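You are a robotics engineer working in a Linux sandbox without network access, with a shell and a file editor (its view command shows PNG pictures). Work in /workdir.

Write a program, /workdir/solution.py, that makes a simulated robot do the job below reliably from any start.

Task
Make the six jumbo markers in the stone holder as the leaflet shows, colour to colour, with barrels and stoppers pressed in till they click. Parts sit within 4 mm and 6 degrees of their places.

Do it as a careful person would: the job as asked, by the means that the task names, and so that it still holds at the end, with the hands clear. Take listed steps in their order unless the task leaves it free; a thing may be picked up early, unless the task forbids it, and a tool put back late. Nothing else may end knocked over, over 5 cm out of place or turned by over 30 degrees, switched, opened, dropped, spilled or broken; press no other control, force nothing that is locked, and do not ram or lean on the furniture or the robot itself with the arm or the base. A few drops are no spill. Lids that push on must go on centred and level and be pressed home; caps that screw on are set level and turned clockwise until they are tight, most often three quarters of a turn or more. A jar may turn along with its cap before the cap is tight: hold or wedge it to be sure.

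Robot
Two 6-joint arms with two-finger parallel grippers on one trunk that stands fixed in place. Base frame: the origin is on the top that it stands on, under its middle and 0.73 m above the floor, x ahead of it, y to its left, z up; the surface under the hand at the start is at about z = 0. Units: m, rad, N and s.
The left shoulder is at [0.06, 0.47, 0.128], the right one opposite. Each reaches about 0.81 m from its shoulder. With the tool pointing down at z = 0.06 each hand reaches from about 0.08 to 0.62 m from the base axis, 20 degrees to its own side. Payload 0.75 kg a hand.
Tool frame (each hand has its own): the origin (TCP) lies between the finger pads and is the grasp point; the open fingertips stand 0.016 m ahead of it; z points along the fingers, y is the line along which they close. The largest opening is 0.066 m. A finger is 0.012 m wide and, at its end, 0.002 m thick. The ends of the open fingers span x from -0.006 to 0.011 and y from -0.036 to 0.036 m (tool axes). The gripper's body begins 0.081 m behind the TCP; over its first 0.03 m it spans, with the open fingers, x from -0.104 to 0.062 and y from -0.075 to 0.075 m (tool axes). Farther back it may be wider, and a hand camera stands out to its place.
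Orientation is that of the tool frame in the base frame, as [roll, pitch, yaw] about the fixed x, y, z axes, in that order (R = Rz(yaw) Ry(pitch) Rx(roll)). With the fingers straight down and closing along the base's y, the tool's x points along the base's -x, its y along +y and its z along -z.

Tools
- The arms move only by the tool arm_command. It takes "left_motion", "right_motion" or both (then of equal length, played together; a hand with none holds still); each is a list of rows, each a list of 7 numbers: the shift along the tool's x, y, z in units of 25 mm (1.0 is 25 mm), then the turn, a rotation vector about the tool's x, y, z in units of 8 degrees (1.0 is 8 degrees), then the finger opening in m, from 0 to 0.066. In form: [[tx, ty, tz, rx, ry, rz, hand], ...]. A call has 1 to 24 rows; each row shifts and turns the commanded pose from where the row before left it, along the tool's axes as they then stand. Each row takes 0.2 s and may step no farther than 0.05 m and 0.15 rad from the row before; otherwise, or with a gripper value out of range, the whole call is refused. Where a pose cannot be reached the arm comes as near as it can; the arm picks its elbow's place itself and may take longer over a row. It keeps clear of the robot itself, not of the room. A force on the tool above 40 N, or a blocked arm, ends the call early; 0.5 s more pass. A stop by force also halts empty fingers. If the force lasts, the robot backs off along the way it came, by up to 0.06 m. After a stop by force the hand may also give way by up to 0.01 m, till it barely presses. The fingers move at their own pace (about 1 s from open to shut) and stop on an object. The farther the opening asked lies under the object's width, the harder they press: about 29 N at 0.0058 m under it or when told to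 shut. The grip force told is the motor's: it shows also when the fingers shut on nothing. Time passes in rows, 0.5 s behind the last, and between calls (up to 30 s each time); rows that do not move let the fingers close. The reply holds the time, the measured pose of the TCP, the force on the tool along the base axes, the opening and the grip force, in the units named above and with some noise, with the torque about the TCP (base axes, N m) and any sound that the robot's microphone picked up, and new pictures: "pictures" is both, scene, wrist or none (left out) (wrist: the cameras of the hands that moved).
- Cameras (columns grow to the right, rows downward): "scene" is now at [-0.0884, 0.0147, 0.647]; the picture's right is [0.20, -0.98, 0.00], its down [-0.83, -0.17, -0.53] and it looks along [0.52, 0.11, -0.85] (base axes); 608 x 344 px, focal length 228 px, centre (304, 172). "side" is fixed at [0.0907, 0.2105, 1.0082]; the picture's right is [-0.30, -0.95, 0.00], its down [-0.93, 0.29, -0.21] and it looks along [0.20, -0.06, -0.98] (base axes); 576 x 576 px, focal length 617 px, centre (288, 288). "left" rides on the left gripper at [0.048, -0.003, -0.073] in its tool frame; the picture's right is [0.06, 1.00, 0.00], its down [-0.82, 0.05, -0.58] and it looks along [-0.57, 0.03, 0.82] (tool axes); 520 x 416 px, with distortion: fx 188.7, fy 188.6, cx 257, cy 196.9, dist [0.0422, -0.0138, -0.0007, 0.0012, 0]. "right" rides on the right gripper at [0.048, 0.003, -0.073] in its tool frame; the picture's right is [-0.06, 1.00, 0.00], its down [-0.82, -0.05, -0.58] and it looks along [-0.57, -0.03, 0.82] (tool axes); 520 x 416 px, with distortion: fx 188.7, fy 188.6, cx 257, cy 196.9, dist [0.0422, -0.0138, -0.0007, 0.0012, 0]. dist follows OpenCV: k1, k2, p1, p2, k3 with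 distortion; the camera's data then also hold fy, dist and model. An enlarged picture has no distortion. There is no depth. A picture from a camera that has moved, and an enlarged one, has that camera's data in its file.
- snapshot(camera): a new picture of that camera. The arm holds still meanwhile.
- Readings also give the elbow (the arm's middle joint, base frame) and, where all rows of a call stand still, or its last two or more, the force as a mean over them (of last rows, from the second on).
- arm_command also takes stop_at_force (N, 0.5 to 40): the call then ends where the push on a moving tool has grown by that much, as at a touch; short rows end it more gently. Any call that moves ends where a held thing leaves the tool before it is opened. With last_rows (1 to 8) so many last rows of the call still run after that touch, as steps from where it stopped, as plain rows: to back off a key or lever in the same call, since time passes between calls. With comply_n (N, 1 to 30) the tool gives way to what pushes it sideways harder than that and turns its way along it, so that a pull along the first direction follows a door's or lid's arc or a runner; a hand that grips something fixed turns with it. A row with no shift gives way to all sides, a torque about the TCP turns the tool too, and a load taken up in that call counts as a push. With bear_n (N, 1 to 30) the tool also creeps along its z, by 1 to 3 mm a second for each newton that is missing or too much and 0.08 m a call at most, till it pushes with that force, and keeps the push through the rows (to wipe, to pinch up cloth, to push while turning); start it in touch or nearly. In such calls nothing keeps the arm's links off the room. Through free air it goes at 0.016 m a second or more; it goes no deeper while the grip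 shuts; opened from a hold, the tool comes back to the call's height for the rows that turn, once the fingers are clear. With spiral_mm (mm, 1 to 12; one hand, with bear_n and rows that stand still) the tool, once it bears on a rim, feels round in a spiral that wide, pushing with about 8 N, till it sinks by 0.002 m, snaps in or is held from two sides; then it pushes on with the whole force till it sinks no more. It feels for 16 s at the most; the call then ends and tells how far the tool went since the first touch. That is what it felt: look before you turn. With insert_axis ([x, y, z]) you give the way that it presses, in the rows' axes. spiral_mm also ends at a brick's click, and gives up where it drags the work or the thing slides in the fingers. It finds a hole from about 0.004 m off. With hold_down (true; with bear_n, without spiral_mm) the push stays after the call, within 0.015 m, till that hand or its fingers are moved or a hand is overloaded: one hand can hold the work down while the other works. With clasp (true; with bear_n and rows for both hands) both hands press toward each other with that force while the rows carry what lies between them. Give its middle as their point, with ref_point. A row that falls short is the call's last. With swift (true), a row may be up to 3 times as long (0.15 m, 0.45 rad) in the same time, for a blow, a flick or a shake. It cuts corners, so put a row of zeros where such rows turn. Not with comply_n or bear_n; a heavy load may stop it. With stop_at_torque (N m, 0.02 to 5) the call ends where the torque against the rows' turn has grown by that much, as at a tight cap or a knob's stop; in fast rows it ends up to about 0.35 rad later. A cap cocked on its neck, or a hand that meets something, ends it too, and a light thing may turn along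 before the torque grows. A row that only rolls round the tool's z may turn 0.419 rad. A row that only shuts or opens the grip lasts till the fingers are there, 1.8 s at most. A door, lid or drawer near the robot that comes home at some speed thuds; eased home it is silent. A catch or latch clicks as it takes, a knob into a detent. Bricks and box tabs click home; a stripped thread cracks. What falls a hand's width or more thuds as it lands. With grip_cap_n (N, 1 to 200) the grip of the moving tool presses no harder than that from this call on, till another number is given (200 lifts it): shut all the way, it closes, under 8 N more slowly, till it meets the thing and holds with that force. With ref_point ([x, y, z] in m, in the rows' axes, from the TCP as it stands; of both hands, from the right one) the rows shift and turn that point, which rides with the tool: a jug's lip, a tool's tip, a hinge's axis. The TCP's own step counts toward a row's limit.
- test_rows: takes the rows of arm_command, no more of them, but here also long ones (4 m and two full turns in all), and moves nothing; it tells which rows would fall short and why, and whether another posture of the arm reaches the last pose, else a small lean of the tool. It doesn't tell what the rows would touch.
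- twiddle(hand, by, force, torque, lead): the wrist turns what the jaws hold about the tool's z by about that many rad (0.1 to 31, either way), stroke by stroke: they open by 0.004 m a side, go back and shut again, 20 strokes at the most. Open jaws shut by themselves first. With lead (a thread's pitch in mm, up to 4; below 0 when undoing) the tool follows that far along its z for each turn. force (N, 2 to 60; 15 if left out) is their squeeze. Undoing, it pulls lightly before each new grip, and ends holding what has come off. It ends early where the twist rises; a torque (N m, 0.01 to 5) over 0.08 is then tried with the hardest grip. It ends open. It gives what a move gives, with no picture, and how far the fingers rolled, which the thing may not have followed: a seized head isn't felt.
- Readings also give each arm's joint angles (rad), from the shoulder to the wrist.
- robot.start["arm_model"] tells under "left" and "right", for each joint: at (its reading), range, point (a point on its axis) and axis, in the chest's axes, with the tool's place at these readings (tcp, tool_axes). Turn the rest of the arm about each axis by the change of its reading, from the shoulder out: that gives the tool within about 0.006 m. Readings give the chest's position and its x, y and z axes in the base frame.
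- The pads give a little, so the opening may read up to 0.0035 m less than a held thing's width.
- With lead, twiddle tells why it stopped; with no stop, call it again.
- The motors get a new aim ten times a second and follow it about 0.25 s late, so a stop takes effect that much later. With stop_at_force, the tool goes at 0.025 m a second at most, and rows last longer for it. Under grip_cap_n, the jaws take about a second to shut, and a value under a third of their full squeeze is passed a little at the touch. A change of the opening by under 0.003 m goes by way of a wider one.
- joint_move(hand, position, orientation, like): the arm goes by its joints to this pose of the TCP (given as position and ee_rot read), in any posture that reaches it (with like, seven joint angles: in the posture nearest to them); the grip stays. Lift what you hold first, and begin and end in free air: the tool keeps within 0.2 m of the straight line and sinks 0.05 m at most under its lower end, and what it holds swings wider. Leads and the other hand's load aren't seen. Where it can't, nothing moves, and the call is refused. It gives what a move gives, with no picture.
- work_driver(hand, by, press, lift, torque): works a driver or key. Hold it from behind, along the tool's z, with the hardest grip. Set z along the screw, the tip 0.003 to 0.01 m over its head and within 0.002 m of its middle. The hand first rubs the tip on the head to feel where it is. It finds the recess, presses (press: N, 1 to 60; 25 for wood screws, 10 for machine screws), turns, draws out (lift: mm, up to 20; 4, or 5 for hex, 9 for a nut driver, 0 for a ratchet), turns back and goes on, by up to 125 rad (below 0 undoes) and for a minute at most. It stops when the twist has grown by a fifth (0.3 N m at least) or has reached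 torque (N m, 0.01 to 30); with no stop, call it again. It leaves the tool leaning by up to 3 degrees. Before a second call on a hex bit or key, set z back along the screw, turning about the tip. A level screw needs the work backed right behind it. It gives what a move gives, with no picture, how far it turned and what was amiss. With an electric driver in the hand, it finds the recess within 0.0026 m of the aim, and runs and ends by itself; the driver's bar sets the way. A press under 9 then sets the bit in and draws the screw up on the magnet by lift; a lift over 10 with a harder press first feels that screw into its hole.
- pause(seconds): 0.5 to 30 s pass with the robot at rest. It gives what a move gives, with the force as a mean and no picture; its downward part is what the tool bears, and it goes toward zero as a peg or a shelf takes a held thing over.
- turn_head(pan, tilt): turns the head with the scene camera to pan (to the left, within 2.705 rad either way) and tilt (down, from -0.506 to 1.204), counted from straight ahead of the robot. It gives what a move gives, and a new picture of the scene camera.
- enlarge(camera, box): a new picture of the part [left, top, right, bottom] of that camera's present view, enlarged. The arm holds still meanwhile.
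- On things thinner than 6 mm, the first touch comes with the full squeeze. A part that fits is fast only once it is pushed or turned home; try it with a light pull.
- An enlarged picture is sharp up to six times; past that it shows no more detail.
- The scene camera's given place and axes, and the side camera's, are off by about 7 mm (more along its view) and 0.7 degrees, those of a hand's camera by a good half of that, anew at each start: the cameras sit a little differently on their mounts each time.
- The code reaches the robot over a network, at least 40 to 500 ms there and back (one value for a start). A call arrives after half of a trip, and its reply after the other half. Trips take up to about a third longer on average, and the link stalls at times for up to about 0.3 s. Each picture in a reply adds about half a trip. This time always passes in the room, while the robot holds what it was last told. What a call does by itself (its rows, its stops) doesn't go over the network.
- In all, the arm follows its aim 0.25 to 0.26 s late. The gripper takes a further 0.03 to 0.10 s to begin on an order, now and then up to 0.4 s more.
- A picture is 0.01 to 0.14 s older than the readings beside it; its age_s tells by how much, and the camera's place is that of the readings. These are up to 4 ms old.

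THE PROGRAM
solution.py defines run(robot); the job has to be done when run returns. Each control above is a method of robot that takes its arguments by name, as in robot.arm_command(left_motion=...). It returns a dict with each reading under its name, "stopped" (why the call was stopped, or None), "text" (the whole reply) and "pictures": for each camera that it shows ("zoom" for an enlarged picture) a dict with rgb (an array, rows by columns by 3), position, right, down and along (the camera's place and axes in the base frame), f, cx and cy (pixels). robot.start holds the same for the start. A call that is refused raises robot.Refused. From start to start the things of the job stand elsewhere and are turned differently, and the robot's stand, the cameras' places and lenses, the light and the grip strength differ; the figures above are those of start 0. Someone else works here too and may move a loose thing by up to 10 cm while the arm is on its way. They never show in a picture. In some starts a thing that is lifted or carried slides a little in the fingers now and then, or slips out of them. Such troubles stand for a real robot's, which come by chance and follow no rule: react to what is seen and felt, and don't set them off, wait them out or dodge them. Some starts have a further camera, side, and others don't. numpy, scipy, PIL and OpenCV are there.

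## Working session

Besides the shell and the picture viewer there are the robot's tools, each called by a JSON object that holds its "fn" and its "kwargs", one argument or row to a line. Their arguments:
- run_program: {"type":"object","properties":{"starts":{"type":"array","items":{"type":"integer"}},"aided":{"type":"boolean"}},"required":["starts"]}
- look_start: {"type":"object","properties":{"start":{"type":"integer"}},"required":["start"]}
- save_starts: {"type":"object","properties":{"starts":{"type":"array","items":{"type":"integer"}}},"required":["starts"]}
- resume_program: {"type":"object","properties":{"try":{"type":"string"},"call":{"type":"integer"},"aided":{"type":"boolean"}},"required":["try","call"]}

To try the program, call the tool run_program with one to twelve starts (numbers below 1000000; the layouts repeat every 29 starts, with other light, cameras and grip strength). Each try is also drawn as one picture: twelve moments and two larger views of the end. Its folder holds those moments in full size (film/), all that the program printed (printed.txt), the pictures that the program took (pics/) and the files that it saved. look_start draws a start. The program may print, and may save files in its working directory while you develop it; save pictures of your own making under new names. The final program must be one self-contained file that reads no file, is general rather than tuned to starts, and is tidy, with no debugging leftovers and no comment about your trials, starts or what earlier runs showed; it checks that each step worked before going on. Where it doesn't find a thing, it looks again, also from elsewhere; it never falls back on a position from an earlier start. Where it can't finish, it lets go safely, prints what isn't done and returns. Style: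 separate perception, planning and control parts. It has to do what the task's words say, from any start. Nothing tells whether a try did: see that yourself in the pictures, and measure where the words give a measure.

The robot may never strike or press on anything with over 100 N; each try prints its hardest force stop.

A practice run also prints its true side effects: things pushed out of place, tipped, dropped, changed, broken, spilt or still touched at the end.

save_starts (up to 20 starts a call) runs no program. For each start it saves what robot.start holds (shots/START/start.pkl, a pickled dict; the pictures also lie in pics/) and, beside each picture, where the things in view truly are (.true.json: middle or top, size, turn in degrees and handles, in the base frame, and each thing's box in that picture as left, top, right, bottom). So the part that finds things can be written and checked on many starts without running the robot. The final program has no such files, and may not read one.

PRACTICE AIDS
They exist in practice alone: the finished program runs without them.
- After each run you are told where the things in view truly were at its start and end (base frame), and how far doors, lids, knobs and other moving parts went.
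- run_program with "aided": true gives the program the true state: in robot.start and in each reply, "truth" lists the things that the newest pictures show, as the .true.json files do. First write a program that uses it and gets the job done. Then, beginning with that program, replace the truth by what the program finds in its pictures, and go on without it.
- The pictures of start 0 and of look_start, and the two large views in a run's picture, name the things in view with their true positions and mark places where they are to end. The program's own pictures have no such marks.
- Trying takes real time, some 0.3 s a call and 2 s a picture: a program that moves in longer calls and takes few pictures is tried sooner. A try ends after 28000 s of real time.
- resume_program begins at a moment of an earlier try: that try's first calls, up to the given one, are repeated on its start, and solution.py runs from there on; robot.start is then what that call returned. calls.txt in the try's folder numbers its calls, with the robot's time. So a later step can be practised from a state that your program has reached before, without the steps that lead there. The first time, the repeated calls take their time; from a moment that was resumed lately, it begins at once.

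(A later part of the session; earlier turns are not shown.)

```bash
cd /workdir; cat dev/tr.sh; awk '/^TAKE red barrel/{f=1} f{print} /SEATED red barrel/{exit}' runs/016_start2/trace.txt | cut -c1-200
```

```text
#!/bin/bash
# tr.sh run pattern before after
grep -v '   loose' /workdir/runs/$1/trace.txt | grep -B${3:-10} -A${4:-0} -m${5:-9} "$2" | sed 's/np.float64//g' | cut -c1-175
TAKE red barrel left 0.1 [0.25 0.35 0.14] [0. 0. 1.]
      [l #12 t=22.7 n=9 p=[245.4 352.6 259.6] e=[-0.32  1.48 -3.59] a=0.7 f=[ 1.4 -0.7 -2.3] w=34.0]  
      [l #13 t=23.8 n=2 p=[246.7 351.7 205.6] e=[0.98 0.58 1.26] a=0.7 f=[ 2.1 -1.9  2.2] w=34.0]  
  LOOK #14 left span 0.04
    locate barrel rack 612 0.87 [-1.45 11.06 -0.23] [-2.73  0.48  0.67]
  offset left [-1.6   8.88  0.74] [ 2.27 -0.96 -1.43]
    measure red barrel 112 0.98 [ 1.   -0.62 -1.91] [-0.03  0.02  1.  ]
      [l #15 t=25.7 n=2 p=[250.3 341.4 202.8] e=[-2.01  2.2  -2.76] a=0.6 f=[-2.   1.9 -2.4] w=34.0]  
      [l #16 t=26.6 n=1 p=[251.5 339.2 184.5] e=[-0.81  0.    3.12] a=1.0 f=[0.4 0.3 2.4] w=34.0]  
  LOOK #17 left span 0.012
    locate barrel rack 612 0.86 [-0.43  0.19 -0.3 ] [0.09 0.39 0.13]
  offset left [-2.38  9.3  -0.02] [ 2.35 -0.57 -1.58]
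    measure red barrel 128 0.94 [-0.35  0.33  0.76] [-0.02  0.01  1.  ]
      [l #18 t=28.4 n=1 p=[252.5 338.8 167.1] e=[-0.91 -0.36  1.43] a=1.1 f=[-0.3  0.2  2.7] w=34.0]  
      [l #19 t=29.3 n=1 p=[252.7 338.9 161.8] e=[-0.85 -0.43  2.28] a=1.0 f=[0.3 0.  3.4] w=34.0]  
      [l #20 t=30.3 n=1 p=[253.2 338.3 158.4] e=[-0.39 -1.14  2.12] a=1.0 f=[ 0.3 -0.2  2.7] w=34.0]  
      [l #21 t=31.2 n=1 p=[253.1 338.4 156.4] e=[-0.28 -1.44  2.12] a=1.0 f=[-0.3 -0.3  3.6] w=34.0]  
  lowered 0 [-0.33  0.71 -0.48]
  LOOK #22 left span 0.006
    locate barrel rack 568 0.86 [0.12 0.28 0.5 ] [ 0.01 -0.01  0.26]
  offset left [-2.11  9.86  0.49] [ 2.26 -0.57 -1.82]
    measure red barrel 145 0.96 [-0.17  0.09  0.45] [-0.02  0.01  1.  ]
      [l #23 t=32.9 n=1 p=[253.3 338.4 143.3] e=[ 0.31 -1.55  2.52] a=1.0 f=[-0.5  1.3  2.8] w=34.0]  
      [l #24 t=33.9 n=1 p=[252.7 338.5 136.6] e=[ 0.2  -1.56  2.11] a=1.0 f=[-0.5  0.2  2.8] w=34.0]  
      [l #25 t=34.8 n=1 p=[253.  338.5 134. ] e=[ 0.68 -1.63  2.12] a=1.0 f=[-0.3  0.7  3.2] w=34.0]  
      [l #26 t=35.8 n=1 p=[252.8 339.  132.3] e=[ 0.82 -1.19  2.42] a=1.0 f=[-0.4 -0.7  2.7] w=34.0]  
  lowered 0 [-0.47 -0.38 -0.44]
      [l #27 t=36.9 n=1 p=[252.4 339.7 131.3] e=[ 0.42 -0.49  1.42] a=0.8 f=[ 0.9 -0.4  1.7] w=17.8]  
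  took red barrel [-5.51 -1.   -3.62] 16.869542353730917 [-0.29 -0.   -0.96]
      [l #28 t=38.2 n=3 p=[249.9 342.4 168.8] e=[-2.08  2.21 -6.08] a=0.4 f=[ 0.6 -0.5 -4. ] w=17.8]  
PUT red barrel left 0.0 final
      [l #29 t=40.1 n=5 p=[248.9 344.7 288.5] e=[-1.    2.3  -2.88] a=0.6 f=[-1.5  1.  -4.2] w=17.8]  
      [l #30 t=42.4 n=8 p=[183.  173.9 290.5] e=[ 0.29  6.   -0.88] a=0.6 f=[-1.4  4.2 -2.9] w=17.8]  
      [l #31 t=43.8 n=3 p=[183.7 168.6 217.6] e=[0.99 0.7  1.22] a=0.2 f=[ 0.7 -2.5  1.7] w=17.8]  
  LOOK #32 left span 0.04
    held kept red barrel 139 0.94 [-5.04  0.26 -4.38] 15.72 [ 30.19  -1.26 120.74]
    held moved red barrel 139 0.94 [-5.06  0.26 -4.36] 15.72 [ 30.17  -1.25 120.77]
    locate holder 139 0.93 [-3.31 -2.53  1.53] [-0.52 -0.21 -0.31]
  offset left [-5.52  6.62  2.67] [ 2.32 -1.14 -1.54]
      [l #33 t=45.5 n=1 p=[185.7 169.3 216.1] e=[-1.93  2.89 -1.42] a=0.6 f=[-1.8  4.4 -3.2] w=17.8]  
      [l #34 t=46.4 n=1 p=[187.3 166.9 203.1] e=[-0.33  0.49  3.86] a=1.0 f=[ 0.  -0.7  1.5] w=17.8]  
  LOOK #35 left span 0.012
    held kept red barrel 141 0.95 [-5.08  0.24 -4.32] 15.7 [ 30.09  -1.13 120.82]
    held moved red barrel 141 0.95 [-5.11  0.24 -4.28] 15.72 [ 30.09  -1.13 120.85]
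    locate holder 151 0.9 [-0.38  0.09 -0.61] [-0.06 -0.14  0.12]
  offset left [-5.62  6.7   2.19] [ 2.18 -1.25 -1.62]
      [l #36 t=48.2 n=1 p=[187.9 165.5 186.1] e=[-0.17 -0.33  3.53] a=0.8 f=[0.6 0.3 2.1] w=17.8]  
      [l #37 t=49.1 n=1 p=[188.3 165.5 179.4] e=[ 0.45 -0.58  4.16] a=0.8 f=[-0.3 -0.1  2.9] w=17.8]  
      [l #38 t=50.1 n=1 p=[187.9 166.5 174.8] e=[0.45 0.23 3.21] a=0.7 f=[ 0.2 -0.3  3.1] w=17.8]  
      [l #39 t=51.0 n=1 p=[187.8 166.3 173.2] e=[0.51 0.47 3.61] a=0.7 f=[ 1.6 -0.1  2. ] w=17.8]  
  lowered 0 [-0.23 -0.66 -0.44]
  LOOK #40 left span 0.004
    held kept red barrel 139 0.94 [-5.08  0.24 -4.32] 15.7 [ 30.09  -1.13 120.82]
    held moved red barrel 139 0.94 [-5.14  0.23 -4.25] 15.74 [ 30.13  -1.09 120.87]
    locate holder 153 0.94 [ 0.18  0.17 -0.05] [0.07 0.01 0.15]
  offset left [-5.31  7.01  2.07] [ 2.14 -1.18 -1.76]
      [l #41 t=52.9 n=1 p=[188.2 165.9 170.3] e=[1.37 1.07 4.46] a=0.7 f=[0.4 0.5 2.2] w=17.8]  
      [l #42 t=53.8 n=1 p=[187.7 165.2 168.5] e=[1.69 1.02 4.81] a=0.8 f=[-1.   0.   2.5] w=17.8]  
      [l #43 t=54.7 n=1 p=[186.8 164.7 165.8] e=[1.03 0.42 4.11] a=0.7 f=[1. 0. 3.] w=17.8]  
  lowered 0 [0.49 0.48 0.59]
  depth -0.9 push 0.5 tip [-0.49 -0.48  0.91] top [-0.61 -1.4   0.9 ]
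      [l #44 t=55.6 n=1 p=[186.6 164.9 163.3] e=[0.59 0.38 4.61] a=0.7 f=[ 0.  -1.1  2.5] w=17.8]  
  depth 1.6 push 0.0 tip [-0.69 -0.28 -1.59] top [-0.81 -1.2  -1.6 ]
      [l #45 t=56.6 n=1 p=[186.3 165.5 160.5] e=[-0.06  0.8   4.81] a=0.8 f=[ 1.  -0.2  1.8] w=17.8]  
  depth 4.4 push -0.7 tip [-0.91  0.08 -4.39] top [-1.11 -0.6  -4.39]
      [l #46 t=57.5 n=1 p=[186.4 164.7 155.1] e=[-0.44 -0.05  4.41] a=0.7 f=[-0.3 -0.2  2.5] w=17.8]  
  depth 9.8 push 0.0 tip [-0.89 -0.48 -9.79] top [-1.01 -1.4  -9.8 ]
      [l #47 t=58.5 n=1 p=[186.9 164.4 152.4] e=[-0.42 -0.85  6.71] a=1.0 f=[-1.5 -0.7  4.6] w=17.8]  
  depth 12.5 push 2.1 tip [ -0.19  -1.38 -12.49] top [ -0.52  -1.69 -12.49]
      [l #48 t=59.4 n=1 p=[186.5 164.9 148. ] e=[-1.04 -1.15  7.31] a=1.2 f=[ 0.  -0.4  4.1] w=17.8]  
  depth 16.9 push 1.6 tip [ -0.44  -1.36 -16.88] top [ -0.92  -1.17 -16.89]
      [l #49 t=60.3 n=1 p=[186.9 164.2 144.4] e=[-1.07 -2.45  8.71] a=1.6 f=[-0.3 -0.6 11.1] w=17.8]  
  depth 20.5 push 8.6 tip [  0.24  -2.9  -20.47] top [ -0.53  -1.84 -20.48]
      [l #50 t=61.3 n=1 p=[187.2 163.7 140.6] e=[-0.98 -3.94  9.91] a=1.9 f=[-0.6 -2.3  9.6] w=17.8]  
  depth 24.3 push 7.1 tip [  0.73  -4.   -24.26] top [ -0.24  -2.33 -24.27]
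      [l #51 t=62.2 n=1 p=[187.  164.1 135.9] e=[-1.24 -4.81 10.21] a=2.0 f=[-0.9 -2.6 10.9] w=17.8]  
  depth 29.0 push 8.4 tip [  0.38  -3.91 -28.95] top [ -0.44  -1.91 -28.97]
      [l #52 t=63.1 n=1 p=[187.5 163.7 133.7] e=[-0.9  -6.3  13.01] a=2.3 f=[-1.3 -1.1 16.8] w=17.8]  heard: snap
  depth 31.2 push 14.3 tip [  1.07  -4.91 -31.14] top [  0.06  -2.3  -31.17]
      [l #53 t=64.1 n=1 p=[187.6 164.  133.7] e=[0.1 0.3 2. ] a=0.9 f=[-1.   2.9 -1.1] w=17.8]  
      [l #54 t=65.2 n=1 p=[187.9 164.2 133.8] e=[0.4 0.5 2.1] a=0.7 f=[-0.7  1.2 -1.1] w=33.8]  
      [l #55 t=66.3 n=2 p=[187.5 164.8 179.9] e=[ 0.    1.1  -4.89] a=0.6 f=[ 0.  -1.5 -3.3] w=33.8]  
  LOOK #56 left span 0.012
    locate holder 324 0.96 [-0.08  0.03  0.84] [-0.01  0.02 -0.19]
  offset left [-5.61  6.94  2.91] [ 2.21 -1.18 -1.58]
    measure red barrel 140 0.84 [-0.34  0.19  3.29] [ 0.01 -0.03  1.  ]
  SEATED red barrel [-105.26   -0.29  144.29] [0.04 0.01 1.  ]
```

```bash
cd /workdir; sed -n 397,596p runs/016_start1/trace.txt | cut -c1-175 | grep -v "held moved" | grep -E "depth|PUT|REPLAN|lowered|held kept|heard|SEATED|offset"
```

```text
PUT green barrel left 0.9 final
    held kept green barrel 74 0.56 [-1.92  0.05 -5.06] 8.5 [ 17.3    0.59 123.51]
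  offset left [5.05 1.15 0.77] [-1.74  0.85 -1.69]
    held kept green barrel 100 0.76 [-3.19 -0.   -3.11] 5.8 [  9.95  -1.46 126.22]
  offset left [5.36 1.12 0.26] [-1.71  0.81 -1.41]
  lowered 0 [-0.79  0.38 -0.64]
    held kept green barrel 103 0.79 [-3.19 -0.   -3.11] 5.8 [  9.95  -1.46 126.22]
  offset left [5.45 0.85 0.42] [-1.66  0.91 -1.  ]
  lowered 0 [-0.3   0.89  0.3 ]
  depth -1.2 push -0.6 tip [ 0.3  -0.89  1.2 ] top [-0.01 -0.35  1.2 ]
  depth 1.7 push 0.7 tip [-0.33 -0.06 -1.7 ] top [-0.51  0.24 -1.7 ]
  depth 1.7 push 2.6 tip [-0.16 -0.33 -1.69] top [-0.72  0.66 -1.7 ]
  depth 1.8 push 2.9 tip [ 0.92 -1.55 -1.78] top [-0.13  0.07 -1.8 ]
  depth 1.8 push 5.7 tip [ 1.41 -2.34 -1.76] top [-0.14  0.18 -1.8 ]
  depth 1.8 push 6.6 tip [ 1.55 -2.46 -1.74] top [-0.55  0.8  -1.8 ]
REPLAN put
PUT green barrel left 1.7 final
    held kept green barrel 95 0.74 [-3.37  0.11 -2.87] 4.59 [  7.02  -1.37 126.7 ]
  offset left [4.19 1.2  1.53] [-1.63  0.96 -1.85]
    held kept green barrel 109 0.83 [-3.09  0.04 -3.46] 6.58 [ 11.8   -1.62 125.68]
  offset left [5.35 0.72 0.61] [-1.75  1.12 -0.88]
  lowered 0 [-0.99  0.26 -1.12]
    held kept green barrel 108 0.82 [-3.09  0.04 -3.46] 6.58 [ 11.8   -1.62 125.68]
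  offset left [5.   0.61 0.48] [-1.73  1.25 -0.99]
  lowered 0 [-0.21 -0.06  1.32]
  depth -0.2 push 0.0 tip [0.21 0.06 0.18] top [-0.31  0.46  0.18]
  depth 2.4 push 0.8 tip [ 0.31 -0.18 -2.42] top [-0.32  0.46 -2.43]
  depth 5.7 push -0.1 tip [ 0.32 -0.77 -5.72] top [-0.52  0.06 -5.73]
  depth 10.3 push 3.4 tip [  0.42  -0.9  -10.32] top [ -0.52   0.17 -10.33]
  depth 10.5 push 6.3 tip [  1.41  -2.87 -10.49] top [ -0.24  -0.4  -10.53]
  depth 10.5 push 9.6 tip [  2.26  -4.18 -10.45] top [ -0.15  -0.48 -10.53]
  depth 10.5 push 12.1 tip [  2.98  -5.2  -10.39] top [ -0.27  -0.15 -10.53]
  depth 10.5 push 14.6 tip [  3.28  -5.72 -10.33] top [ -0.58   0.47 -10.53]
  depth 10.5 push 17.1 tip [  3.78  -6.61 -10.25] top [ -0.79   0.69 -10.54]
  depth 10.7 push 21.6 tip [  4.92  -8.76 -10.33] top [ -0.51   0.02 -10.74]
  depth 10.9 push 24.9 tip [  5.77 -10.82 -10.36] top [ -0.63  -0.34 -10.94]
REPLAN put
PUT green barrel left 2.1 final
    held kept green barrel 86 0.68 [-4.26  0.16 -2.28] 4.43 [  5.79   1.38 127.33]
  offset left [3.88 0.22 1.21] [-0.82  2.04 -1.7 ]
    held kept green barrel 94 0.72 [-4.31  0.17 -2.25] 5.08 [  7.19   1.05 127.23]
  offset left [ 5.04  0.12 -0.35] [-0.79  2.17 -1.28]
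  lowered 0 [-0.2  -0.51 -1.11]
    held kept green barrel 85 0.65 [-4.31  0.17 -2.25] 5.08 [  7.19   1.06 127.23]
  offset left [5.17 0.32 0.29] [-0.78  2.14 -1.1 ]
  lowered 0 [-0.18 -1.01  1.15]
  depth -0.4 push -0.9 tip [0.18 1.01 0.35] top [0.32 0.94 0.35]
  depth 2.0 push -1.4 tip [ 0.29  0.61 -2.04] top [ 0.22  0.74 -2.04]
  depth 3.0 push 2.5 tip [ 0.62 -0.73 -3.03] top [ 0.21  0.05 -3.04]
  depth 2.9 push 4.6 tip [ 1.05 -0.73 -2.91] top [-0.19  1.26 -2.93]
  depth 3.0 push 7.6 tip [ 1.41 -1.98 -2.97] top [-0.4   0.87 -3.02]
REPLAN put
PUT green barrel left 3.2 final
    held kept green barrel 123 0.93 [-2.42  0.17 -5.38] 9.47 [ 18.96  -0.16 122.85]
  offset left [ 3.86 -2.45  2.54] [-0.37 -1.73 -1.97]
    held kept green barrel 112 0.84 [-2.47  0.18 -5.32] 9.52 [ 19.04  -0.2  122.89]
  offset left [ 4.32 -0.89  0.54] [ 0.07 -1.77 -1.54]
  lowered 0 [ 1.89 -0.54 -1.11]
    held kept green barrel 111 0.83 [-2.47  0.18 -5.32] 9.52 [ 19.04  -0.21 122.89]
  offset left [ 4.48 -1.03  0.66] [ 0.2  -2.01 -1.48]
  lowered 0 [-0.61 -0.2  -0.94]
  depth -2.4 push -0.6 tip [0.61 0.2  2.44] top [ 0.48 -0.03  2.44]
  depth 2.9 push -0.8 tip [ 0.09  1.28 -2.85] top [ 0.39  0.55 -2.86]
  depth 6.3 push -0.6 tip [ 0.71  0.15 -6.26] top [ 0.79 -0.24 -6.26]
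  depth 11.2 push 0.2 tip [  0.61   0.05 -11.16] top [  0.69  -0.34 -11.16]
  depth 17.0 push 2.3 tip [  0.51  -0.05 -16.96] top [  0.59  -0.44 -16.96]
  depth 19.4 push 3.0 tip [  0.66  -0.05 -19.35] top [  0.48   0.08 -19.35]
  depth 20.2 push 6.5 tip [  0.8   -0.02 -20.15] top [  0.27   0.7  -20.15]
  depth 21.3 push 9.7 tip [  0.66  -0.21 -21.24] top [ -0.25   1.12 -21.25]
  depth 25.6 push 6.3 tip [  0.66  -0.41 -25.54] top [ -0.25   0.92 -25.55]
  depth 29.1 push 5.9 tip [  0.59  -0.66 -29.04] top [ -0.45   0.93 -29.05]
      [l #261 t=329.1 n=1 p=[315.9  36.9 134.9] e=[-1.38  0.9  14.96] a=1.1 f=[-2.1  2.2 13.1] w=16.6]  heard: snap
  depth 30.9 push 10.0 tip [  0.93  -1.89 -30.93] top [ -0.26   0.15 -30.95]
  offset left [ 5.15 -1.85  1.78] [-0.01 -1.8  -1.44]
  SEATED green barrel [ 21.34   0.01 142.07] [-0.02  0.02  1.  ]
```

```bash
cd /workdir; for s in 0 2 3; do echo == $s; grep -E "^(TAKE|PUT|TROUBLE|REPLAN|SURVEY)" runs/016_start$s/trace.txt | cut -c1-100 | awk '{printf "%s | ", $0} END{print ""}' | sed 's/\[[^]]*\]//g'; done; tail -3 runs/016_start2/calls.txt
```

```text
== 0
SURVEY #11 | TAKE red barrel left 0.2   | PUT red barrel left 0.0 final | TAKE orange barrel left 0.4   | PUT orange barrel left 0.4 final | TAKE yellow barrel left 0.4   | PUT yellow barrel left 0.4 final | TAKE green barrel left 0.5   | PUT green barrel left 0.7 final | TAKE blue barrel left 0.5   | PUT blue barrel left 0.6 final | TAKE purple barrel left 0.5   | PUT purple barrel left 0.7 final | SURVEY #287 | TAKE red ink core right 3.4   | PUT red ink core right 0.1  | TAKE red ink core left 0.2   | PUT red ink core left 0.0 final | TAKE orange ink core right 3.4   | PUT orange ink core right 0.1  | TAKE orange ink core left 0.2   | PUT orange ink core left 0.0 final | TAKE yellow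 ink core left 0.5   | PUT yellow ink core left 0.0 final | TAKE green ink core right 2.0   | PUT green ink core right 1.4 final | TAKE blue ink core right 0.8   | PUT blue ink core right 0.4 final | TAKE purple ink core right 0.3   | PUT purple ink core right 0.1 final | SURVEY #638 | TAKE red stopper left 5.6   | TROUBLE the red stopper is not where it was | SURVEY #648 | TAKE red stopper left 5.5   | PUT red stopper left 0.0  | TAKE red stopper left 0.3   | PUT red stopper left 0.2 final | TAKE orange stopper left 0.2   | PUT orange stopper left 0.2 final | TAKE yellow stopper left 0.4   | PUT yellow stopper left 0.1 final | TAKE green stopper left 0.6   | PUT green stopper left 0.1 final | TAKE blue stopper left 0.2   | PUT blue stopper left 0.1 final | REPLAN put | PUT blue stopper left 0.1 final | TAKE purple stopper left 0.2   | TROUBLE the purple stopper is not where it was | SURVEY #929 | TAKE purple stopper left 0.2   | TROUBLE the purple stopper is not where it was | SURVEY #939 | TAKE purple stopper left 0.2   | TROUBLE the purple stopper is not where it was | 
== 2
SURVEY #11 | TAKE red barrel left 0.1   | PUT red barrel left 0.0 final | TAKE orange barrel left 0.4   | PUT orange barrel left 0.3 final | TAKE yellow barrel left 0.4   | PUT yellow barrel left 0.4 final | TAKE green barrel left 0.5   | PUT green barrel left 0.6 final | TAKE blue barrel left 0.5   | PUT blue barrel left 0.4 final | TAKE purple barrel left 1.0   | PUT purple barrel left 1.1 final | SURVEY #293 | TAKE red ink core right 2.2   | PUT red ink core right 1.5 final | TAKE orange ink core right 1.1   | PUT orange ink core right 0.6 final | REPLAN put | PUT orange ink core right 0.5 final | TAKE yellow ink core right 0.5   | PUT yellow ink core right 0.1 final | TAKE green ink core right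 0.5   | PUT green ink core right 0.1 final | TAKE blue ink core right 0.2   | PUT blue ink core right 0.1 final | TAKE purple ink core right 0.2   | PUT purple ink core right 0.1 final | SURVEY #580 | TAKE red stopper left 0.3   | PUT red stopper left 0.0 final | TAKE orange stopper right 1.6   | PUT orange stopper right 0.6 final | TAKE yellow stopper left 0.0   | PUT yellow stopper left 0.0 final | TAKE green stopper right 0.3   | TROUBLE the green stopper is not where it was | SURVEY #727 | TAKE green stopper right 0.3   | PUT green stopper right 0.1 final | TAKE blue stopper right 0.0   | PUT blue stopper right 0.0 final | TAKE purple stopper right 4.5   | PUT purple stopper right 2.8 final | SURVEY #880 | 
== 3
SURVEY #11 | TAKE red barrel left 0.2   | PUT red barrel left 0.0 final | TAKE orange barrel left 0.1   | PUT orange barrel left 0.0 final | TAKE yellow barrel left 0.1   | PUT yellow barrel left 0.0 final | TAKE green barrel left 0.0   | PUT green barrel left 0.2 final | TAKE blue barrel left 0.1   | PUT blue barrel left 0.1 final | TAKE purple barrel left 0.0   | PUT purple barrel left 0.1 final | SURVEY #286 | TAKE red ink core right 2.2   | PUT red ink core right 1.5 final | TAKE orange ink core right 2.0   | PUT orange ink core right 1.2 final | TAKE yellow ink core left 0.7   | PUT yellow ink core left 0.0 final | TAKE green ink core right 1.5   | PUT green ink core right 0.9 final | TAKE blue ink core right 1.5   | PUT blue ink core right 1.0 final | TAKE purple ink core left 0.7   | PUT purple ink core left 0.0 final | SURVEY #566 | TAKE red stopper left 0.5   | TROUBLE the left arm stopped: stopped in row 1 (left hand): the force on the tool passed its limit a | SURVEY #588 | TAKE red stopper left 0.5   | TROUBLE the red stopper is not where it was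 | SURVEY #598 | TAKE red stopper left 3.7   | PUT red stopper left 2.8 final | TAKE orange stopper right 1.6   | PUT orange stopper right 1.0 final | TAKE yellow stopper left 0.1   | PUT yellow stopper left 0.0 final | TAKE green stopper left 0.2   | PUT green stopper left 0.1 final | TAKE blue stopper right 1.4   | PUT blue stopper right 0.7 final | TAKE purple stopper left 0.2   | TROUBLE the purple stopper is not where it was | SURVEY #831 | TAKE purple stopper left 0.2   | TROUBLE the purple stopper is not where it was | 
878 1046.7 s enlarge
879 1047.0 s enlarge
880 1047.4 s enlarge
```

```bash
cd /workdir; awk '/^TAKE red stopper/{f=1} f{print} /^SURVEY #588/{exit}' runs/016_start3/trace.txt | cut -c1-260 | grep -v "   loose"
```

```text
TAKE red stopper left 0.5 [ 0.35 -0.09  0.02] [-0.  0.  1.]
      [l #567 t=748.5 n=19 p=[338.  -78.6 267.7] e=[-2.36  0.91  2.11] a=0.4 f=[-6.4 10.4 -5.3] w=33.7]  
      [l #568 t=750.5 n=6 p=[341.3 -83.9  94.5] e=[-1.32 -0.63  8.11] a=0.5 f=[ 0.5 -2.   2.9] w=33.7]  
  LOOK #569 left span 0.04
    locate core rack 21 0.57 [-1.47  4.44 -7.44] [-4.17  0.43  1.44]
  found red stopper 0.88 [np.float64(0.88), np.float64(0.53), np.float64(0.5), np.float64(0.44), np.float64(0.32)]
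      [l #570 t=752.4 n=1 p=[341.6 -84.2  96.9] e=[-0.54  1.3   2.41] a=0.4 f=[-4.6  8.3 -0.6] w=33.7]  
      [l #571 t=753.5 n=1 p=[343.1 -86.   76.1] e=[ 0.96 -0.5   8.13] a=0.5 f=[-0.1 -0.7  1.3] w=33.7]  
  LOOK #572 left span 0.012
    locate core rack 8 0.53 [-0.16 -5.53 -1.4 ] [-0.16  0.81  0.85]
    measure red stopper 62 0.79 [-0.41  0.27  1.17] [-0.02  0.02  1.  ]
      [l #573 t=755.2 n=1 p=[342.9 -85.8  57. ] e=[ 2.09 -1.02  7.72] a=0.4 f=[ 0.6 -0.3  2.9] w=33.7]  
      [l #574 t=756.2 n=1 p=[342.6 -85.3  49. ] e=[ 2.92 -1.07  7.9 ] a=0.5 f=[ 0.9 -0.9  2.4] w=33.7]  
      [l #575 t=757.2 n=1 p=[341.5 -84.8  44.8] e=[ 2.31 -0.64  7.49] a=0.4 f=[ 1.4 -0.9  2.2] w=33.7]  
      [l #576 t=758.3 n=1 p=[341.6 -84.9  42.6] e=[ 2.34 -0.54  7.29] a=0.4 f=[ 0.9 -0.5  2.5] w=33.7]  
  lowered 0 [ 0.03 -0.3  -0.48]
  LOOK #577 left span 0.006
    locate core rack 0 0.0 [5.5 0.  2. ] [0. 0. 0.]
    measure red stopper 69 0.82 [-0.58 -0.56  1.76] [-0.02  0.01  1.  ]
      [l #578 t=760.0 n=1 p=[341.6 -85.7  36.2] e=[ 2.83 -0.56  7.34] a=0.4 f=[0.1 0.  2.5] w=33.7]  
      [l #579 t=761.0 n=1 p=[341.6 -86.3  33.3] e=[ 3.1  -1.13  7.37] a=0.5 f=[ 0.8 -2.   2.7] w=33.7]  
      [l #580 t=762.0 n=1 p=[340.2 -86.   30.5] e=[ 1.97 -1.12  6.57] a=0.4 f=[ 0.4 -1.2  2.2] w=33.7]  
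  lowered 0 [0.86 0.24 0.37]
      [l #581 t=763.4 n=1 p=[338.2 -88.5  33.3] e=[-0.03 -3.62  9.37] a=1.0 f=[ 1.8 -2.   3. ] w=19.0] stopped in row 1 (left hand): the force on the tool passed its limit at 40 N (the readings are from after the stop); the commanded pose is now the measured o
TROUBLE the left arm stopped: stopped in row 1 (left hand): the force on the tool passed its limit at 40 N (the readings are from after the stop); the commanded pose is now the measured one
      [l #582 t=765.8 n=8 p=[337.4 -84.1 267.2] e=[0.46 2.24 1.99] a=0.3 f=[-6.8 10.1 -4.3] w=17.7]  stops so far: 1, the hardest at 40 N
      [l #583 t=770.6 n=19 p=[322.7 468.2 264. ] e=[-0.75  1.62 -0.99] a=1.2 f=[2.8 0.  2.8] w=17.7]  stops so far: 1, the hardest at 40 N
SURVEY #588
```

```bash
cd /workdir; awk '/^PUT orange ink core/{f=1} f{print} /^TAKE yellow ink/{exit}' runs/016_start2/trace.txt | cut -c1-160 | grep -v -E "   loose|held moved|locate|offset"; echo ......; awk '/^PUT blue stopper/{f=1} f{print} /^TAKE purple st/{exit}' runs/016_start0/trace.txt | cut -c1-160 | grep -v -E "   loose|held moved|locate|offset" 
```

```text
PUT orange ink core right 0.6 final
      [r #356 t=418.0 n=5 p=[ 351.3 -309.2  263.4] e=[-0.9  -0.7  -6.11] a=1.1 f=[ 0.1  0.6 -2.6] w=10.3]  
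      [r #357 t=422.1 n=17 p=[184.8 104.8 267.7] e=[-1.49 -1.81 -1.88] a=1.1 f=[-2.2 -8.7 -3.8] w=10.3]  
  LOOK #358 right span 0.04
    held kept orange ink core 101 0.95 [-10.21   0.01   0.38] 32.02 [34.86  0.02 72.44]
      [r #359 t=424.2 n=1 p=[191.3 105.4 267. ] e=[ 1.56 -1.69 -0.72] a=0.5 f=[-2.2 -8.3 -2.9] w=10.3]  
      [r #360 t=425.2 n=1 p=[191.9 107.6 252.3] e=[ 2.16  0.51 -4.15] a=1.0 f=[1.2 5.3 1.7] w=10.3]  
  LOOK #361 right span 0.012
    held kept orange ink core 101 0.95 [-10.22   0.     0.4 ] 32.03 [34.86  0.09 72.46]
    measure orange barrel 83 0.99 [ 0.34  1.25 -1.56] [0.02 0.   1.  ]
      [r #362 t=427.2 n=1 p=[189.2 113.4 242.8] e=[-1.43 -1.44 -1.09] a=0.6 f=[-2.  -8.7 -3.4] w=10.3]  
      [r #363 t=428.1 n=1 p=[192.9 116.1 240.3] e=[-1.09 -0.29  4.19] a=0.5 f=[-0.7  0.7  2.3] w=10.3]  
      [r #364 t=429.1 n=1 p=[193.2 115.3 225.3] e=[-0.79  0.23 -4.38] a=0.9 f=[0.6 5.1 2.3] w=10.3]  
  lowered 0 [-0.05  0.54  3.4 ]
  LOOK #365 right span 0.004
    held kept orange ink core 94 0.89 [-10.22   0.01   0.4 ] 32.03 [34.86  0.1  72.46]
      [r #366 t=431.1 n=1 p=[193.3 115.2 224.4] e=[-1.25 -3.02 -2.58] a=1.0 f=[-2.1 -6.  -2.4] w=10.3]  
      [r #367 t=432.0 n=1 p=[194.5 119.8 224.3] e=[-0.49 -1.83 -0.49] a=0.6 f=[-2.1 -8.4 -2.4] w=10.3]  
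      [r #368 t=433.0 n=1 p=[194.4 120.  221.2] e=[ 0.12 -0.23 -1.41] a=0.7 f=[1.1 3.5 2.6] w=10.3]  
  lowered 0 [-0.65 -1.6  -0.84]
      [r #369 t=433.9 n=1 p=[194.1 117.6 243.2] e=[ 0.15 -1.83 -3.41] a=0.6 f=[-1.6 -9.  -3. ] w=10.3]  
      [r #370 t=434.8 n=1 p=[195.3 119.4 237.1] e=[ 1.72 -1.45  2.97] a=0.6 f=[0.3 0.2 2.5] w=10.3]  
      [r #371 t=435.8 n=1 p=[193.6 119.8 220.8] e=[ 1.8  -0.23 -4.13] a=0.6 f=[0.7 4.3 4.6] w=10.3]  
  lowered 1 [-0.08 -0.35 -0.35]
  depth -1.9 push 2.6 tip [0.11 0.35 1.85] top [0.16 0.55 1.85]
      [r #372 t=436.8 n=1 p=[193.4 121.3 220.4] e=[ 1.7   1.45 -1.53] a=0.5 f=[1.3 8.8 7.2] w=10.3]  
  depth -1.5 push 5.2 tip [-0.02  2.59  1.51] top [-0.04  2.02  1.51]
      [r #373 t=437.7 n=1 p=[193.1 120.3 220.4] e=[1.44 1.76 1.47] a=0.8 f=[1.9 9.5 8.2] w=10.3]  
  depth -1.6 push 6.2 tip [-0.17  2.32  1.57] top [-0.35  1.    1.57]
      [r #374 t=439.3 n=4 p=[192.6 115.8 273.1] e=[ 0.94 -2.74 -1.83] a=0.5 f=[ -2.5 -10.7  -5.3] w=10.3]  
REPLAN put
PUT orange ink core right 0.5 final
      [r #375 t=440.2 n=1 p=[192.3 114.3 256.7] e=[ -0.31   2.62 -16.4 ] a=1.8 f=[ 4.1 13.   3.3] w=10.3]  
      [r #376 t=441.2 n=1 p=[192.4 113.6 251.5] e=[ -0.21   1.92 -15.21] a=1.9 f=[ 2.7 14.6  4.8] w=10.3]  
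  LOOK #377 right span 0.04
    held kept orange ink core 97 0.91 [-10.15  -0.04   0.31] 31.93 [34.81  0.32 72.45]
      [r #378 t=443.1 n=1 p=[193.3 111.7 253.2] e=[ 0.9  -1.9  -1.37] a=0.6 f=[ -1.3 -10.   -4. ] w=10.3]  
      [r #379 t=444.0 n=1 p=[194.7 117.  252.7] e=[ 1.16 -3.08 -1.91] a=1.0 f=[ -2.9 -10.5  -3.8] w=10.3]  
  LOOK #380 right span 0.012
    held kept orange ink core 102 0.95 [-10.15  -0.04   0.31] 31.95 [34.84  0.34 72.43]
    measure orange barrel 85 1.0 [-0.03 -0.03  0.05] [0.02 0.01 1.  ]
      [r #381 t=446.1 n=1 p=[194.6 123.3 223.8] e=[  3.11   1.88 -17.36] a=2.0 f=[ 3.2 14.3  2.9] w=10.3]  
  lowered 0 [-2.19 -3.16  4.54]
      [r #382 t=447.0 n=1 p=[193.3 119.4 253.6] e=[  2.91  -0.44 -11.56] a=1.3 f=[-0.8 -2.3 -2.3] w=10.3]  
      [r #383 t=447.9 n=1 p=[193.2 121.6 234.9] e=[  3.79   1.96 -16.34] a=1.9 f=[ 2.9 14.4  3.8] w=10.3]  
      [r #384 t=448.9 n=1 p=[191.5 120.2 231.3] e=[  2.84   2.02 -16.33] a=1.7 f=[ 2.  13.7  3.5] w=10.3]  
      [r #385 t=449.9 n=1 p=[191.6 120.  229.5] e=[  2.06   2.19 -16.13] a=1.7 f=[ 2.9 13.2  3.4] w=10.3]  
  lowered 1 [ 0.88 -0.21 -1.17]
  LOOK #386 right span 0.004
    held kept orange ink core 96 0.9 [-10.15  -0.04   0.31] 31.95 [34.84  0.34 72.43]
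      [r #387 t=452.0 n=1 p=[191.4 120.6 224.3] e=[  0.08   2.   -16.47] a=1.7 f=[ 2.8 13.   3.3] w=10.3]  
      [r #388 t=452.9 n=1 p=[192.3 121.1 224.9] e=[ -0.99   2.25 -13.87] a=1.6 f=[ 1.7 11.6  3.6] w=10.3]  
      [r #389 t=453.8 n=1 p=[193.2 121.2 223.8] e=[ -1.2    2.77 -12.64] a=1.5 f=[ 1.8 11.2  2.9] w=10.3]  
      [r #390 t=454.8 n=1 p=[193.8 120.7 219.5] e=[ -0.76   2.63 -14.94] a=1.7 f=[ 3.  12.9  3.4] w=10.3]  
  lowered 0 [-0.3   0.11  1.16]
  depth -0.3 push 0.0 tip [ 0.33 -0.09  0.34] top [0.24 0.66 0.33]
      [r #391 t=455.7 n=1 p=[193.9 120.9 217. ] e=[ -0.43   2.81 -14.44] a=1.7 f=[ 2.3 11.8  3.5] w=10.3]  
  depth 2.2 push 0.1 tip [ 0.43  0.11 -2.16] top [ 0.34  0.86 -2.17]
      [r #392 t=456.7 n=1 p=[193.8 120.8 210.7] e=[ -0.19   2.87 -15.74] a=1.8 f=[ 2.8 12.2  2.1] w=10.3]  
  depth 8.5 push -1.3 tip [ 0.21 -0.22 -8.48] top [ 0.25  0.77 -8.49]
      [r #393 t=457.6 n=1 p=[193.7 120.2 204.9] e=[  0.03   2.48 -16.54] a=1.8 f=[ 3.3 11.5  2.3] w=10.3]  
  depth 14.3 push -1.1 tip [  0.11  -0.82 -14.28] top [  0.15   0.17 -14.29]
      [r #394 t=458.6 n=1 p=[193.4 119.5 200.7] e=[  0.06   1.87 -15.74] a=1.7 f=[ 4.  12.4  2.3] w=10.3]  
  depth 18.5 push -1.1 tip [ -0.17  -1.36 -18.47] top [ -0.17  -0.54 -18.48]
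      [r #395 t=459.5 n=1 p=[193.5 119.1 194.3] e=[  0.38   1.27 -17.14] a=1.8 f=[ 3.1 12.1  3.2] w=10.3]  
  depth 24.9 push -0.2 tip [ -0.1   -1.92 -24.88] top [ -0.07  -0.93 -24.89]
      [r #396 t=460.4 n=1 p=[193.3 119.  189.8] e=[  0.52   0.78 -16.65] a=1.8 f=[ 2.1 12.2  1.3] w=10.3]  
  depth 29.4 push -2.1 tip [ -0.37  -2.01 -29.38] top [ -0.27  -1.03 -29.39]
      [r #397 t=461.4 n=1 p=[193.3 118.4 185.9] e=[  0.81  -0.23 -15.55] a=1.8 f=[ 3.2 12.3  1.4] w=10.3]  
  depth 33.3 push -2.0 tip [ -0.41  -2.51 -33.27] top [ -0.24  -1.64 -33.29]
      [r #398 t=462.3 n=1 p=[193.3 118.5 170.9] e=[  0.    0.1 -13. ] a=1.5 f=[2.1 9.8 1. ] w=10.3]  
      [r #399 t=463.4 n=1 p=[192.8 117.8 170.7] e=[ -0.5  -0.6 -13.2] a=1.7 f=[-0.4  1.8 -2.3] w=27.4]  
      [r #400 t=464.6 n=2 p=[193.  117.9 225.5] e=[-0.3  -0.5  -9.99] a=1.2 f=[-0.3 -3.1 -2.5] w=27.4]  
  LOOK #401 right span 0.012
    measure orange barrel 118 0.99 [-0.01 -0.17  0.33] [0.02 0.   1.  ]
  SEATED orange ink core [-62.92   0.21 142.68] [0.   0.02 1.  ]
TAKE yellow ink core right 0.5 [ 0.31 -0.2   0.09] [0. 0. 1.]
......
PUT blue stopper left 0.1 final
      [l #857 t=870.1 n=7 p=[402.5  -4.1 197.4] e=[  2.    -1.1  -13.68] a=1.4 f=[-0.2  0.8 -3.4] w=17.5]  
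      [l #858 t=872.2 n=8 p=[286.   98.  204.7] e=[ 1.42 -1.39 -6.36] a=0.8 f=[ 3.4 -5.9  1.4] w=17.5]  
  LOOK #859 left span 0.04
    held kept blue stopper 52 0.96 [-1.99  0.14  5.8 ] 27.9 [ 7.84  0.11 24.36]
      [l #860 t=873.6 n=1 p=[285.8  93.4 203.9] e=[-0.65  3.06 -0.85] a=0.5 f=[-3.1  4.2 -0.4] w=17.5]  
      [l #861 t=874.4 n=1 p=[287.4  91.8 203.2] e=[0.95 1.46 1.45] a=0.3 f=[-2.1  0.9  1. ] w=17.5]  
  LOOK #862 left span 0.012
    held kept blue stopper 50 0.93 [-2.02  0.1   5.9 ] 27.9 [ 7.81  0.08 24.46]
    measure blue barrel 90 0.82 [ 0.03 -0.18 -0.53] [0.02 0.05 1.  ]
      [l #863 t=876.0 n=1 p=[286.2  87.  188.3] e=[0.51 0.08 4.15] a=0.9 f=[-0.4 -0.9  3.1] w=17.5]  
      [l #864 t=876.7 n=1 p=[286.6  87.6 179.2] e=[ 0.63 -0.26  4.4 ] a=0.8 f=[ 0.2 -0.5  2. ] w=17.5]  
      [l #865 t=877.5 n=1 p=[287.3  87.9 174.6] e=[ 1.31 -0.16  4.17] a=0.7 f=[ 0.9 -1.3  3.4] w=17.5]  
      [l #866 t=878.2 n=1 p=[287.2  88.  172.8] e=[ 1.56 -0.11  4.37] a=0.8 f=[ 0.5 -0.7  3.3] w=17.5]  
      [l #867 t=879.0 n=1 p=[286.9  87.9 171.1] e=[ 1.55 -0.21  4.67] a=0.8 f=[ 0.7 -0.7  3.2] w=17.5]  
  lowered 0 [-0.28  0.1   0.15]
  LOOK #868 left span 0.004
    held kept blue stopper 43 0.8 [-2.02  0.1   5.9 ] 27.9 [ 7.81  0.08 24.46]
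      [l #869 t=880.5 n=1 p=[285.5  89.9 165.5] e=[ 0.55 -0.19  2.01] a=0.4 f=[ 0.9 -0.8  2.4] w=17.5]  
  lowered 0 [1.11 0.08 0.27]
      [l #870 t=881.3 n=1 p=[284.4  90.7 177.4] e=[ -1.1    0.57 -10.09] a=1.0 f=[ 0.9 -1.7 -2.8] w=17.5]  
      [l #871 t=882.0 n=1 p=[286.8  90.5 178.7] e=[-1.06  1.39 -2.42] a=0.6 f=[-0.4 -0.7 -1.3] w=17.5]  
      [l #872 t=882.8 n=1 p=[288.2  89.1 172.8] e=[ 0.7  -0.18 -1.17] a=0.6 f=[ 2.1 -4.3  0.6] w=17.5]  
      [l #873 t=883.8 n=1 p=[287.5  90.9 166.6] e=[ 1.5   0.52 -3.48] a=0.6 f=[ 4.9 -5.1  0.6] w=17.5]  
  lowered 1 [-0.96 -0.62 -0.86]
      [l #874 t=884.7 n=1 p=[286.   91.4 184.8] e=[ 0.48  1.33 -9.28] a=1.0 f=[ 0.1 -1.1 -3.6] w=17.5]  
      [l #875 t=885.4 n=1 p=[287.   89.  184.4] e=[0.9 0.1 0.8] a=0.3 f=[ 2.9 -1.7  2. ] w=17.5]  
      [l #876 t=886.2 n=1 p=[285.9  90.6 175.3] e=[0.43 0.4  1.97] a=0.5 f=[ 2.  -2.2  2.1] w=17.5]  
      [l #877 t=887.0 n=1 p=[286.2  89.8 172.5] e=[ 0.56 -0.36  4.45] a=0.7 f=[ 0.2 -0.9  2.9] w=17.5]  
      [l #878 t=887.7 n=1 p=[285.6  90.1 169.2] e=[-0.01 -0.49  4.9 ] a=0.8 f=[0.  0.1 2.7] w=17.5]  
      [l #879 t=888.5 n=1 p=[285.7  90.2 167.4] e=[-0.19 -0.67  5.1 ] a=0.8 f=[ 0.6 -0.2  3. ] w=17.5]  
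      [l #880 t=889.2 n=1 p=[285.9  91.  164.8] e=[-0.22 -0.11  4.5 ] a=0.7 f=[-0.1 -0.5  3.3] w=17.5]  
  lowered 2 [ 0.28 -0.33  0.88]
  depth -0.6 push 0.3 tip [-0.25  0.4   0.62] top [-0.46  0.7   0.6 ]
      [l #881 t=890.0 n=1 p=[286.8  90.  162.4] e=[ 0.61 -0.78  5.1 ] a=0.8 f=[-0.3 -0.8  2.7] w=17.5]  
  depth 1.8 push -0.3 tip [ 0.72 -0.65 -1.77] top [ 0.47 -0.31 -1.79]
      [l #882 t=890.8 n=1 p=[286.8  89.9 160.2] e=[ 1.03 -1.    5.89] a=0.8 f=[ 1.1 -0.8  2. ] w=17.5]  
  depth 4.0 push -1.0 tip [ 0.66 -0.75 -3.97] top [ 0.45 -0.41 -3.99]
      [l #883 t=891.5 n=1 p=[286.6  90.1 157.8] e=[ 1.25 -0.91  6.49] a=0.8 f=[ 0.2 -0.3  2.4] w=17.5]  
  depth 6.4 push -0.6 tip [ 0.46 -0.55 -6.37] top [ 0.25 -0.21 -6.39]
      [l #884 t=892.3 n=1 p=[287.1  88.9 156.7] e=[ 2.07 -2.03  8.39] a=1.0 f=[ 0.7 -1.8  6.4] w=17.5]  
  depth 7.5 push 3.4 tip [ 1.02 -1.91 -7.45] top [ 0.77 -1.44 -7.47]
      [l #885 t=893.1 n=1 p=[287.3  87.8 156.4] e=[ 2.88 -3.68 11.08] a=1.5 f=[ 1.6 -1.7 12. ] w=17.5]  
  depth 7.8 push 9.0 tip [ 1.22 -3.31 -7.7 ] top [ 0.98 -2.61 -7.74]
      [l #886 t=893.8 n=1 p=[286.5  88.  156.3] e=[ 2.79 -4.68 13.98] a=2.0 f=[ 1.9 -2.7 12.8] w=17.5]  
  depth 7.9 push 9.8 tip [ 0.55 -3.29 -7.77] top [ 0.21 -2.45 -7.82]
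      [l #887 t=894.6 n=1 p=[286.   88.3 156.2] e=[ 2.64 -5.53 16.87] a=2.5 f=[ 1.6 -1.4 15.6] w=17.5]  
  depth 8.0 push 12.6 tip [ 0.18 -3.19 -7.83] top [-0.26 -2.19 -7.9 ]
      [l #888 t=895.4 n=1 p=[285.9  88.5 156.3] e=[ 2.69 -6.4  19.97] a=2.7 f=[ 1.5 -1.6 17.6] w=17.5]  
  depth 7.9 push 14.6 tip [ 0.13 -3.09 -7.71] top [-0.35 -2.02 -7.79]
      [l #889 t=896.1 n=1 p=[285.9  88.3 156.2] e=[ 2.81 -7.62 22.87] a=3.4 f=[ 1.6 -1.9 21.2] w=17.5]  
  depth 8.0 push 18.2 tip [ 0.24 -3.58 -7.76] top [-0.33 -2.28 -7.86]
      [l #890 t=896.9 n=1 p=[286.1  87.9 156.1] e=[ 3.17 -9.23 25.76] a=3.8 f=[ 0.6 -1.2 22.8] w=17.5]  
  depth 8.1 push 19.8 tip [ 0.51 -4.16 -7.82] top [-0.11 -2.72 -7.93]
      [l #891 t=897.7 n=1 p=[286.2  87.8 156.1] e=[  3.56 -10.8   28.76] a=4.3 f=[ 2.1 -2.5 27.3] w=17.5]  
  depth 8.0 push 24.3 tip [ 0.74 -4.46 -7.77] top [ 0.02 -2.86 -7.91]
      [l #892 t=898.4 n=1 p=[286.   88.8 156.7] e=[-0.2  1.   2.6] a=0.7 f=[-3.4  3.1  0.1] w=17.5]  
      [l #893 t=899.2 n=1 p=[285.4  89.5 157.3] e=[-0.8  1.7 -0.8] a=0.3 f=[-3.7  3.1 -1.5] w=17.5]  
      [l #894 t=899.9 n=1 p=[285.9  89.  160.2] e=[-0.3  1.2 -1.9] a=0.3 f=[-3.1  3.5 -2.9] w=17.5]  
      [l #895 t=900.7 n=1 p=[285.5  89.1 161.2] e=[-0.7  1.3 -4.9] a=0.4 f=[-1.2  3.4 -2.1] w=17.5]  
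      [l #896 t=901.7 n=2 p=[285.5  89.  184.5] e=[ -0.7   1.2 -10.6] a=1.1 f=[ 1.1 -1.7 -4.2] w=17.5]  
REPLAN put
PUT blue stopper left 0.1 final
      [l #897 t=902.5 n=1 p=[284.4  89.7 201.1] e=[ -1.1   0.7 -11. ] a=1.1 f=[ 0.4 -1.2 -3.9] w=17.5]  
      [l #898 t=903.4 n=1 p=[287.  99. 207.] e=[ 0.5  -0.48 -5.11] a=0.8 f=[ 3.8 -5.5  1.4] w=17.5]  
  LOOK #899 left span 0.04
    held kept blue stopper 51 0.94 [-2.08  0.05  6.07] 27.77 [ 7.7   0.08 24.65]
      [l #900 t=905.2 n=1 p=[286.6  95.4 202.3] e=[ 0.46 -0.76 -4.81] a=0.7 f=[ 4.1 -5.3  1. ] w=17.5]  
      [l #901 t=906.0 n=1 p=[286.3  95.9 199. ] e=[ 0.16 -0.26 -2.11] a=0.5 f=[ 3.2 -4.6  1.5] w=17.5]  
  LOOK #902 left span 0.012
    held kept blue stopper 50 0.93 [-2.13  0.06  6.14] 27.72 [ 7.63  0.12 24.73]
    measure blue barrel 90 0.92 [-0.16 -2.   -1.63] [0.01 0.01 1.  ]
      [l #903 t=907.9 n=1 p=[285.1  91.7 191.5] e=[-0.04  1.1   5.74] a=0.7 f=[0.4 0.6 3. ] w=17.5]  
      [l #904 t=908.6 n=1 p=[286.1  89.9 180.9] e=[0.91 0.93 6.41] a=0.8 f=[0.3 0.4 2. ] w=17.5]  
      [l #905 t=909.4 n=1 p=[286.   89.3 174.2] e=[1.28 0.36 5.21] a=0.6 f=[0.6 0.2 3.1] w=17.5]  
      [l #906 t=910.1 n=1 p=[285.3  90.3 171.6] e=[1.02 1.14 4.61] a=0.5 f=[ 0.5 -0.5  3.8] w=17.5]  
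  lowered 0 [-0.12 -0.59 -0.69]
  LOOK #907 left span 0.004
    held kept blue stopper 42 0.78 [-2.13  0.06  6.14] 27.72 [ 7.63  0.12 24.73]
      [l #908 t=911.8 n=1 p=[285.7  89.5 168.9] e=[1.46 0.58 5.04] a=0.7 f=[0.9 0.  2.9] w=17.5]  
      [l #909 t=912.6 n=1 p=[286.   89.4 167.2] e=[2.02 0.28 5.34] a=0.7 f=[0.7 0.2 2.7] w=17.5]  
      [l #910 t=913.4 n=1 p=[285.4  90.3 164. ] e=[1.84 0.94 4.14] a=0.5 f=[ 0.8 -0.8  3. ] w=17.5]  
  lowered 0 [-0.18 -0.47  1.91]
  depth 0.4 push 0.1 tip [ 0.2   0.48 -0.41] top [ 0.23  0.58 -0.41]
      [l #911 t=914.1 n=1 p=[285.7  89.8 161.5] e=[2.28 0.7  4.64] a=0.7 f=[-0.2 -0.2  3.3] w=17.5]  
  depth 2.9 push 0.4 tip [ 0.55 -0.1  -2.9 ] top [ 0.54  0.06 -2.9 ]
      [l #912 t=914.9 n=1 p=[285.4  89.3 158.5] e=[2.31 0.2  4.64] a=0.7 f=[ 1.2 -0.5  2.4] w=17.5]  
  depth 5.9 push -0.5 tip [ 0.25 -0.6  -5.9 ] top [ 0.24 -0.44 -5.9 ]
      [l #913 t=915.6 n=1 p=[285.1  89.2 156.7] e=[ 2.21 -0.13  5.84] a=0.9 f=[ 0.7 -1.5  6. ] w=17.5]  
  depth 7.7 push 3.1 tip [-0.04 -0.81 -7.69] top [-0.06 -0.56 -7.69]
      [l #914 t=916.4 n=1 p=[285.3  88.  156.6] e=[ 2.47 -1.63  8.74] a=1.3 f=[0.6 0.  8.8] w=17.5]  
  depth 7.8 push 5.9 tip [ 0.25 -2.19 -7.77] top [ 0.16 -1.81 -7.77]
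      [l #915 t=917.2 n=1 p=[286.   87.1 155.9] e=[ 3.36 -3.5  11.04] a=1.8 f=[ 1.8 -2.1 10.9] w=17.7]  heard: snap
  depth 8.5 push 8.0 tip [ 1.04 -3.3  -8.44] top [ 0.89 -2.76 -8.45]
      [l #916 t=918.0 n=1 p=[286.2  88.7 155.7] e=[0.2 1.6 1.8] a=0.7 f=[-2.9  4.4  1.2] w=17.8]  
      [l #917 t=919.3 n=1 p=[286.4  88.5 155.7] e=[0.4 1.4 1.8] a=0.6 f=[ 0.4  0.6 -0.8] w=33.8]  
      [l #918 t=920.1 n=1 p=[285.1  88.8 186.6] e=[-0.9   1.7  -9.63] a=0.9 f=[ 0.8 -1.  -3.1] w=33.8]  
  LOOK #919 left span 0.012
    measure blue stopper 56 0.88 [ 0.06 -0.02  1.77] [0.01 0.01 1.  ]
  SEATED blue stopper [ 63.32   1.73 151.34] [-0.01  0.01  1.  ]
TAKE purple stopper left 0.2 [ 0.19 -0.12  0.02] [0. 0. 1.]
```

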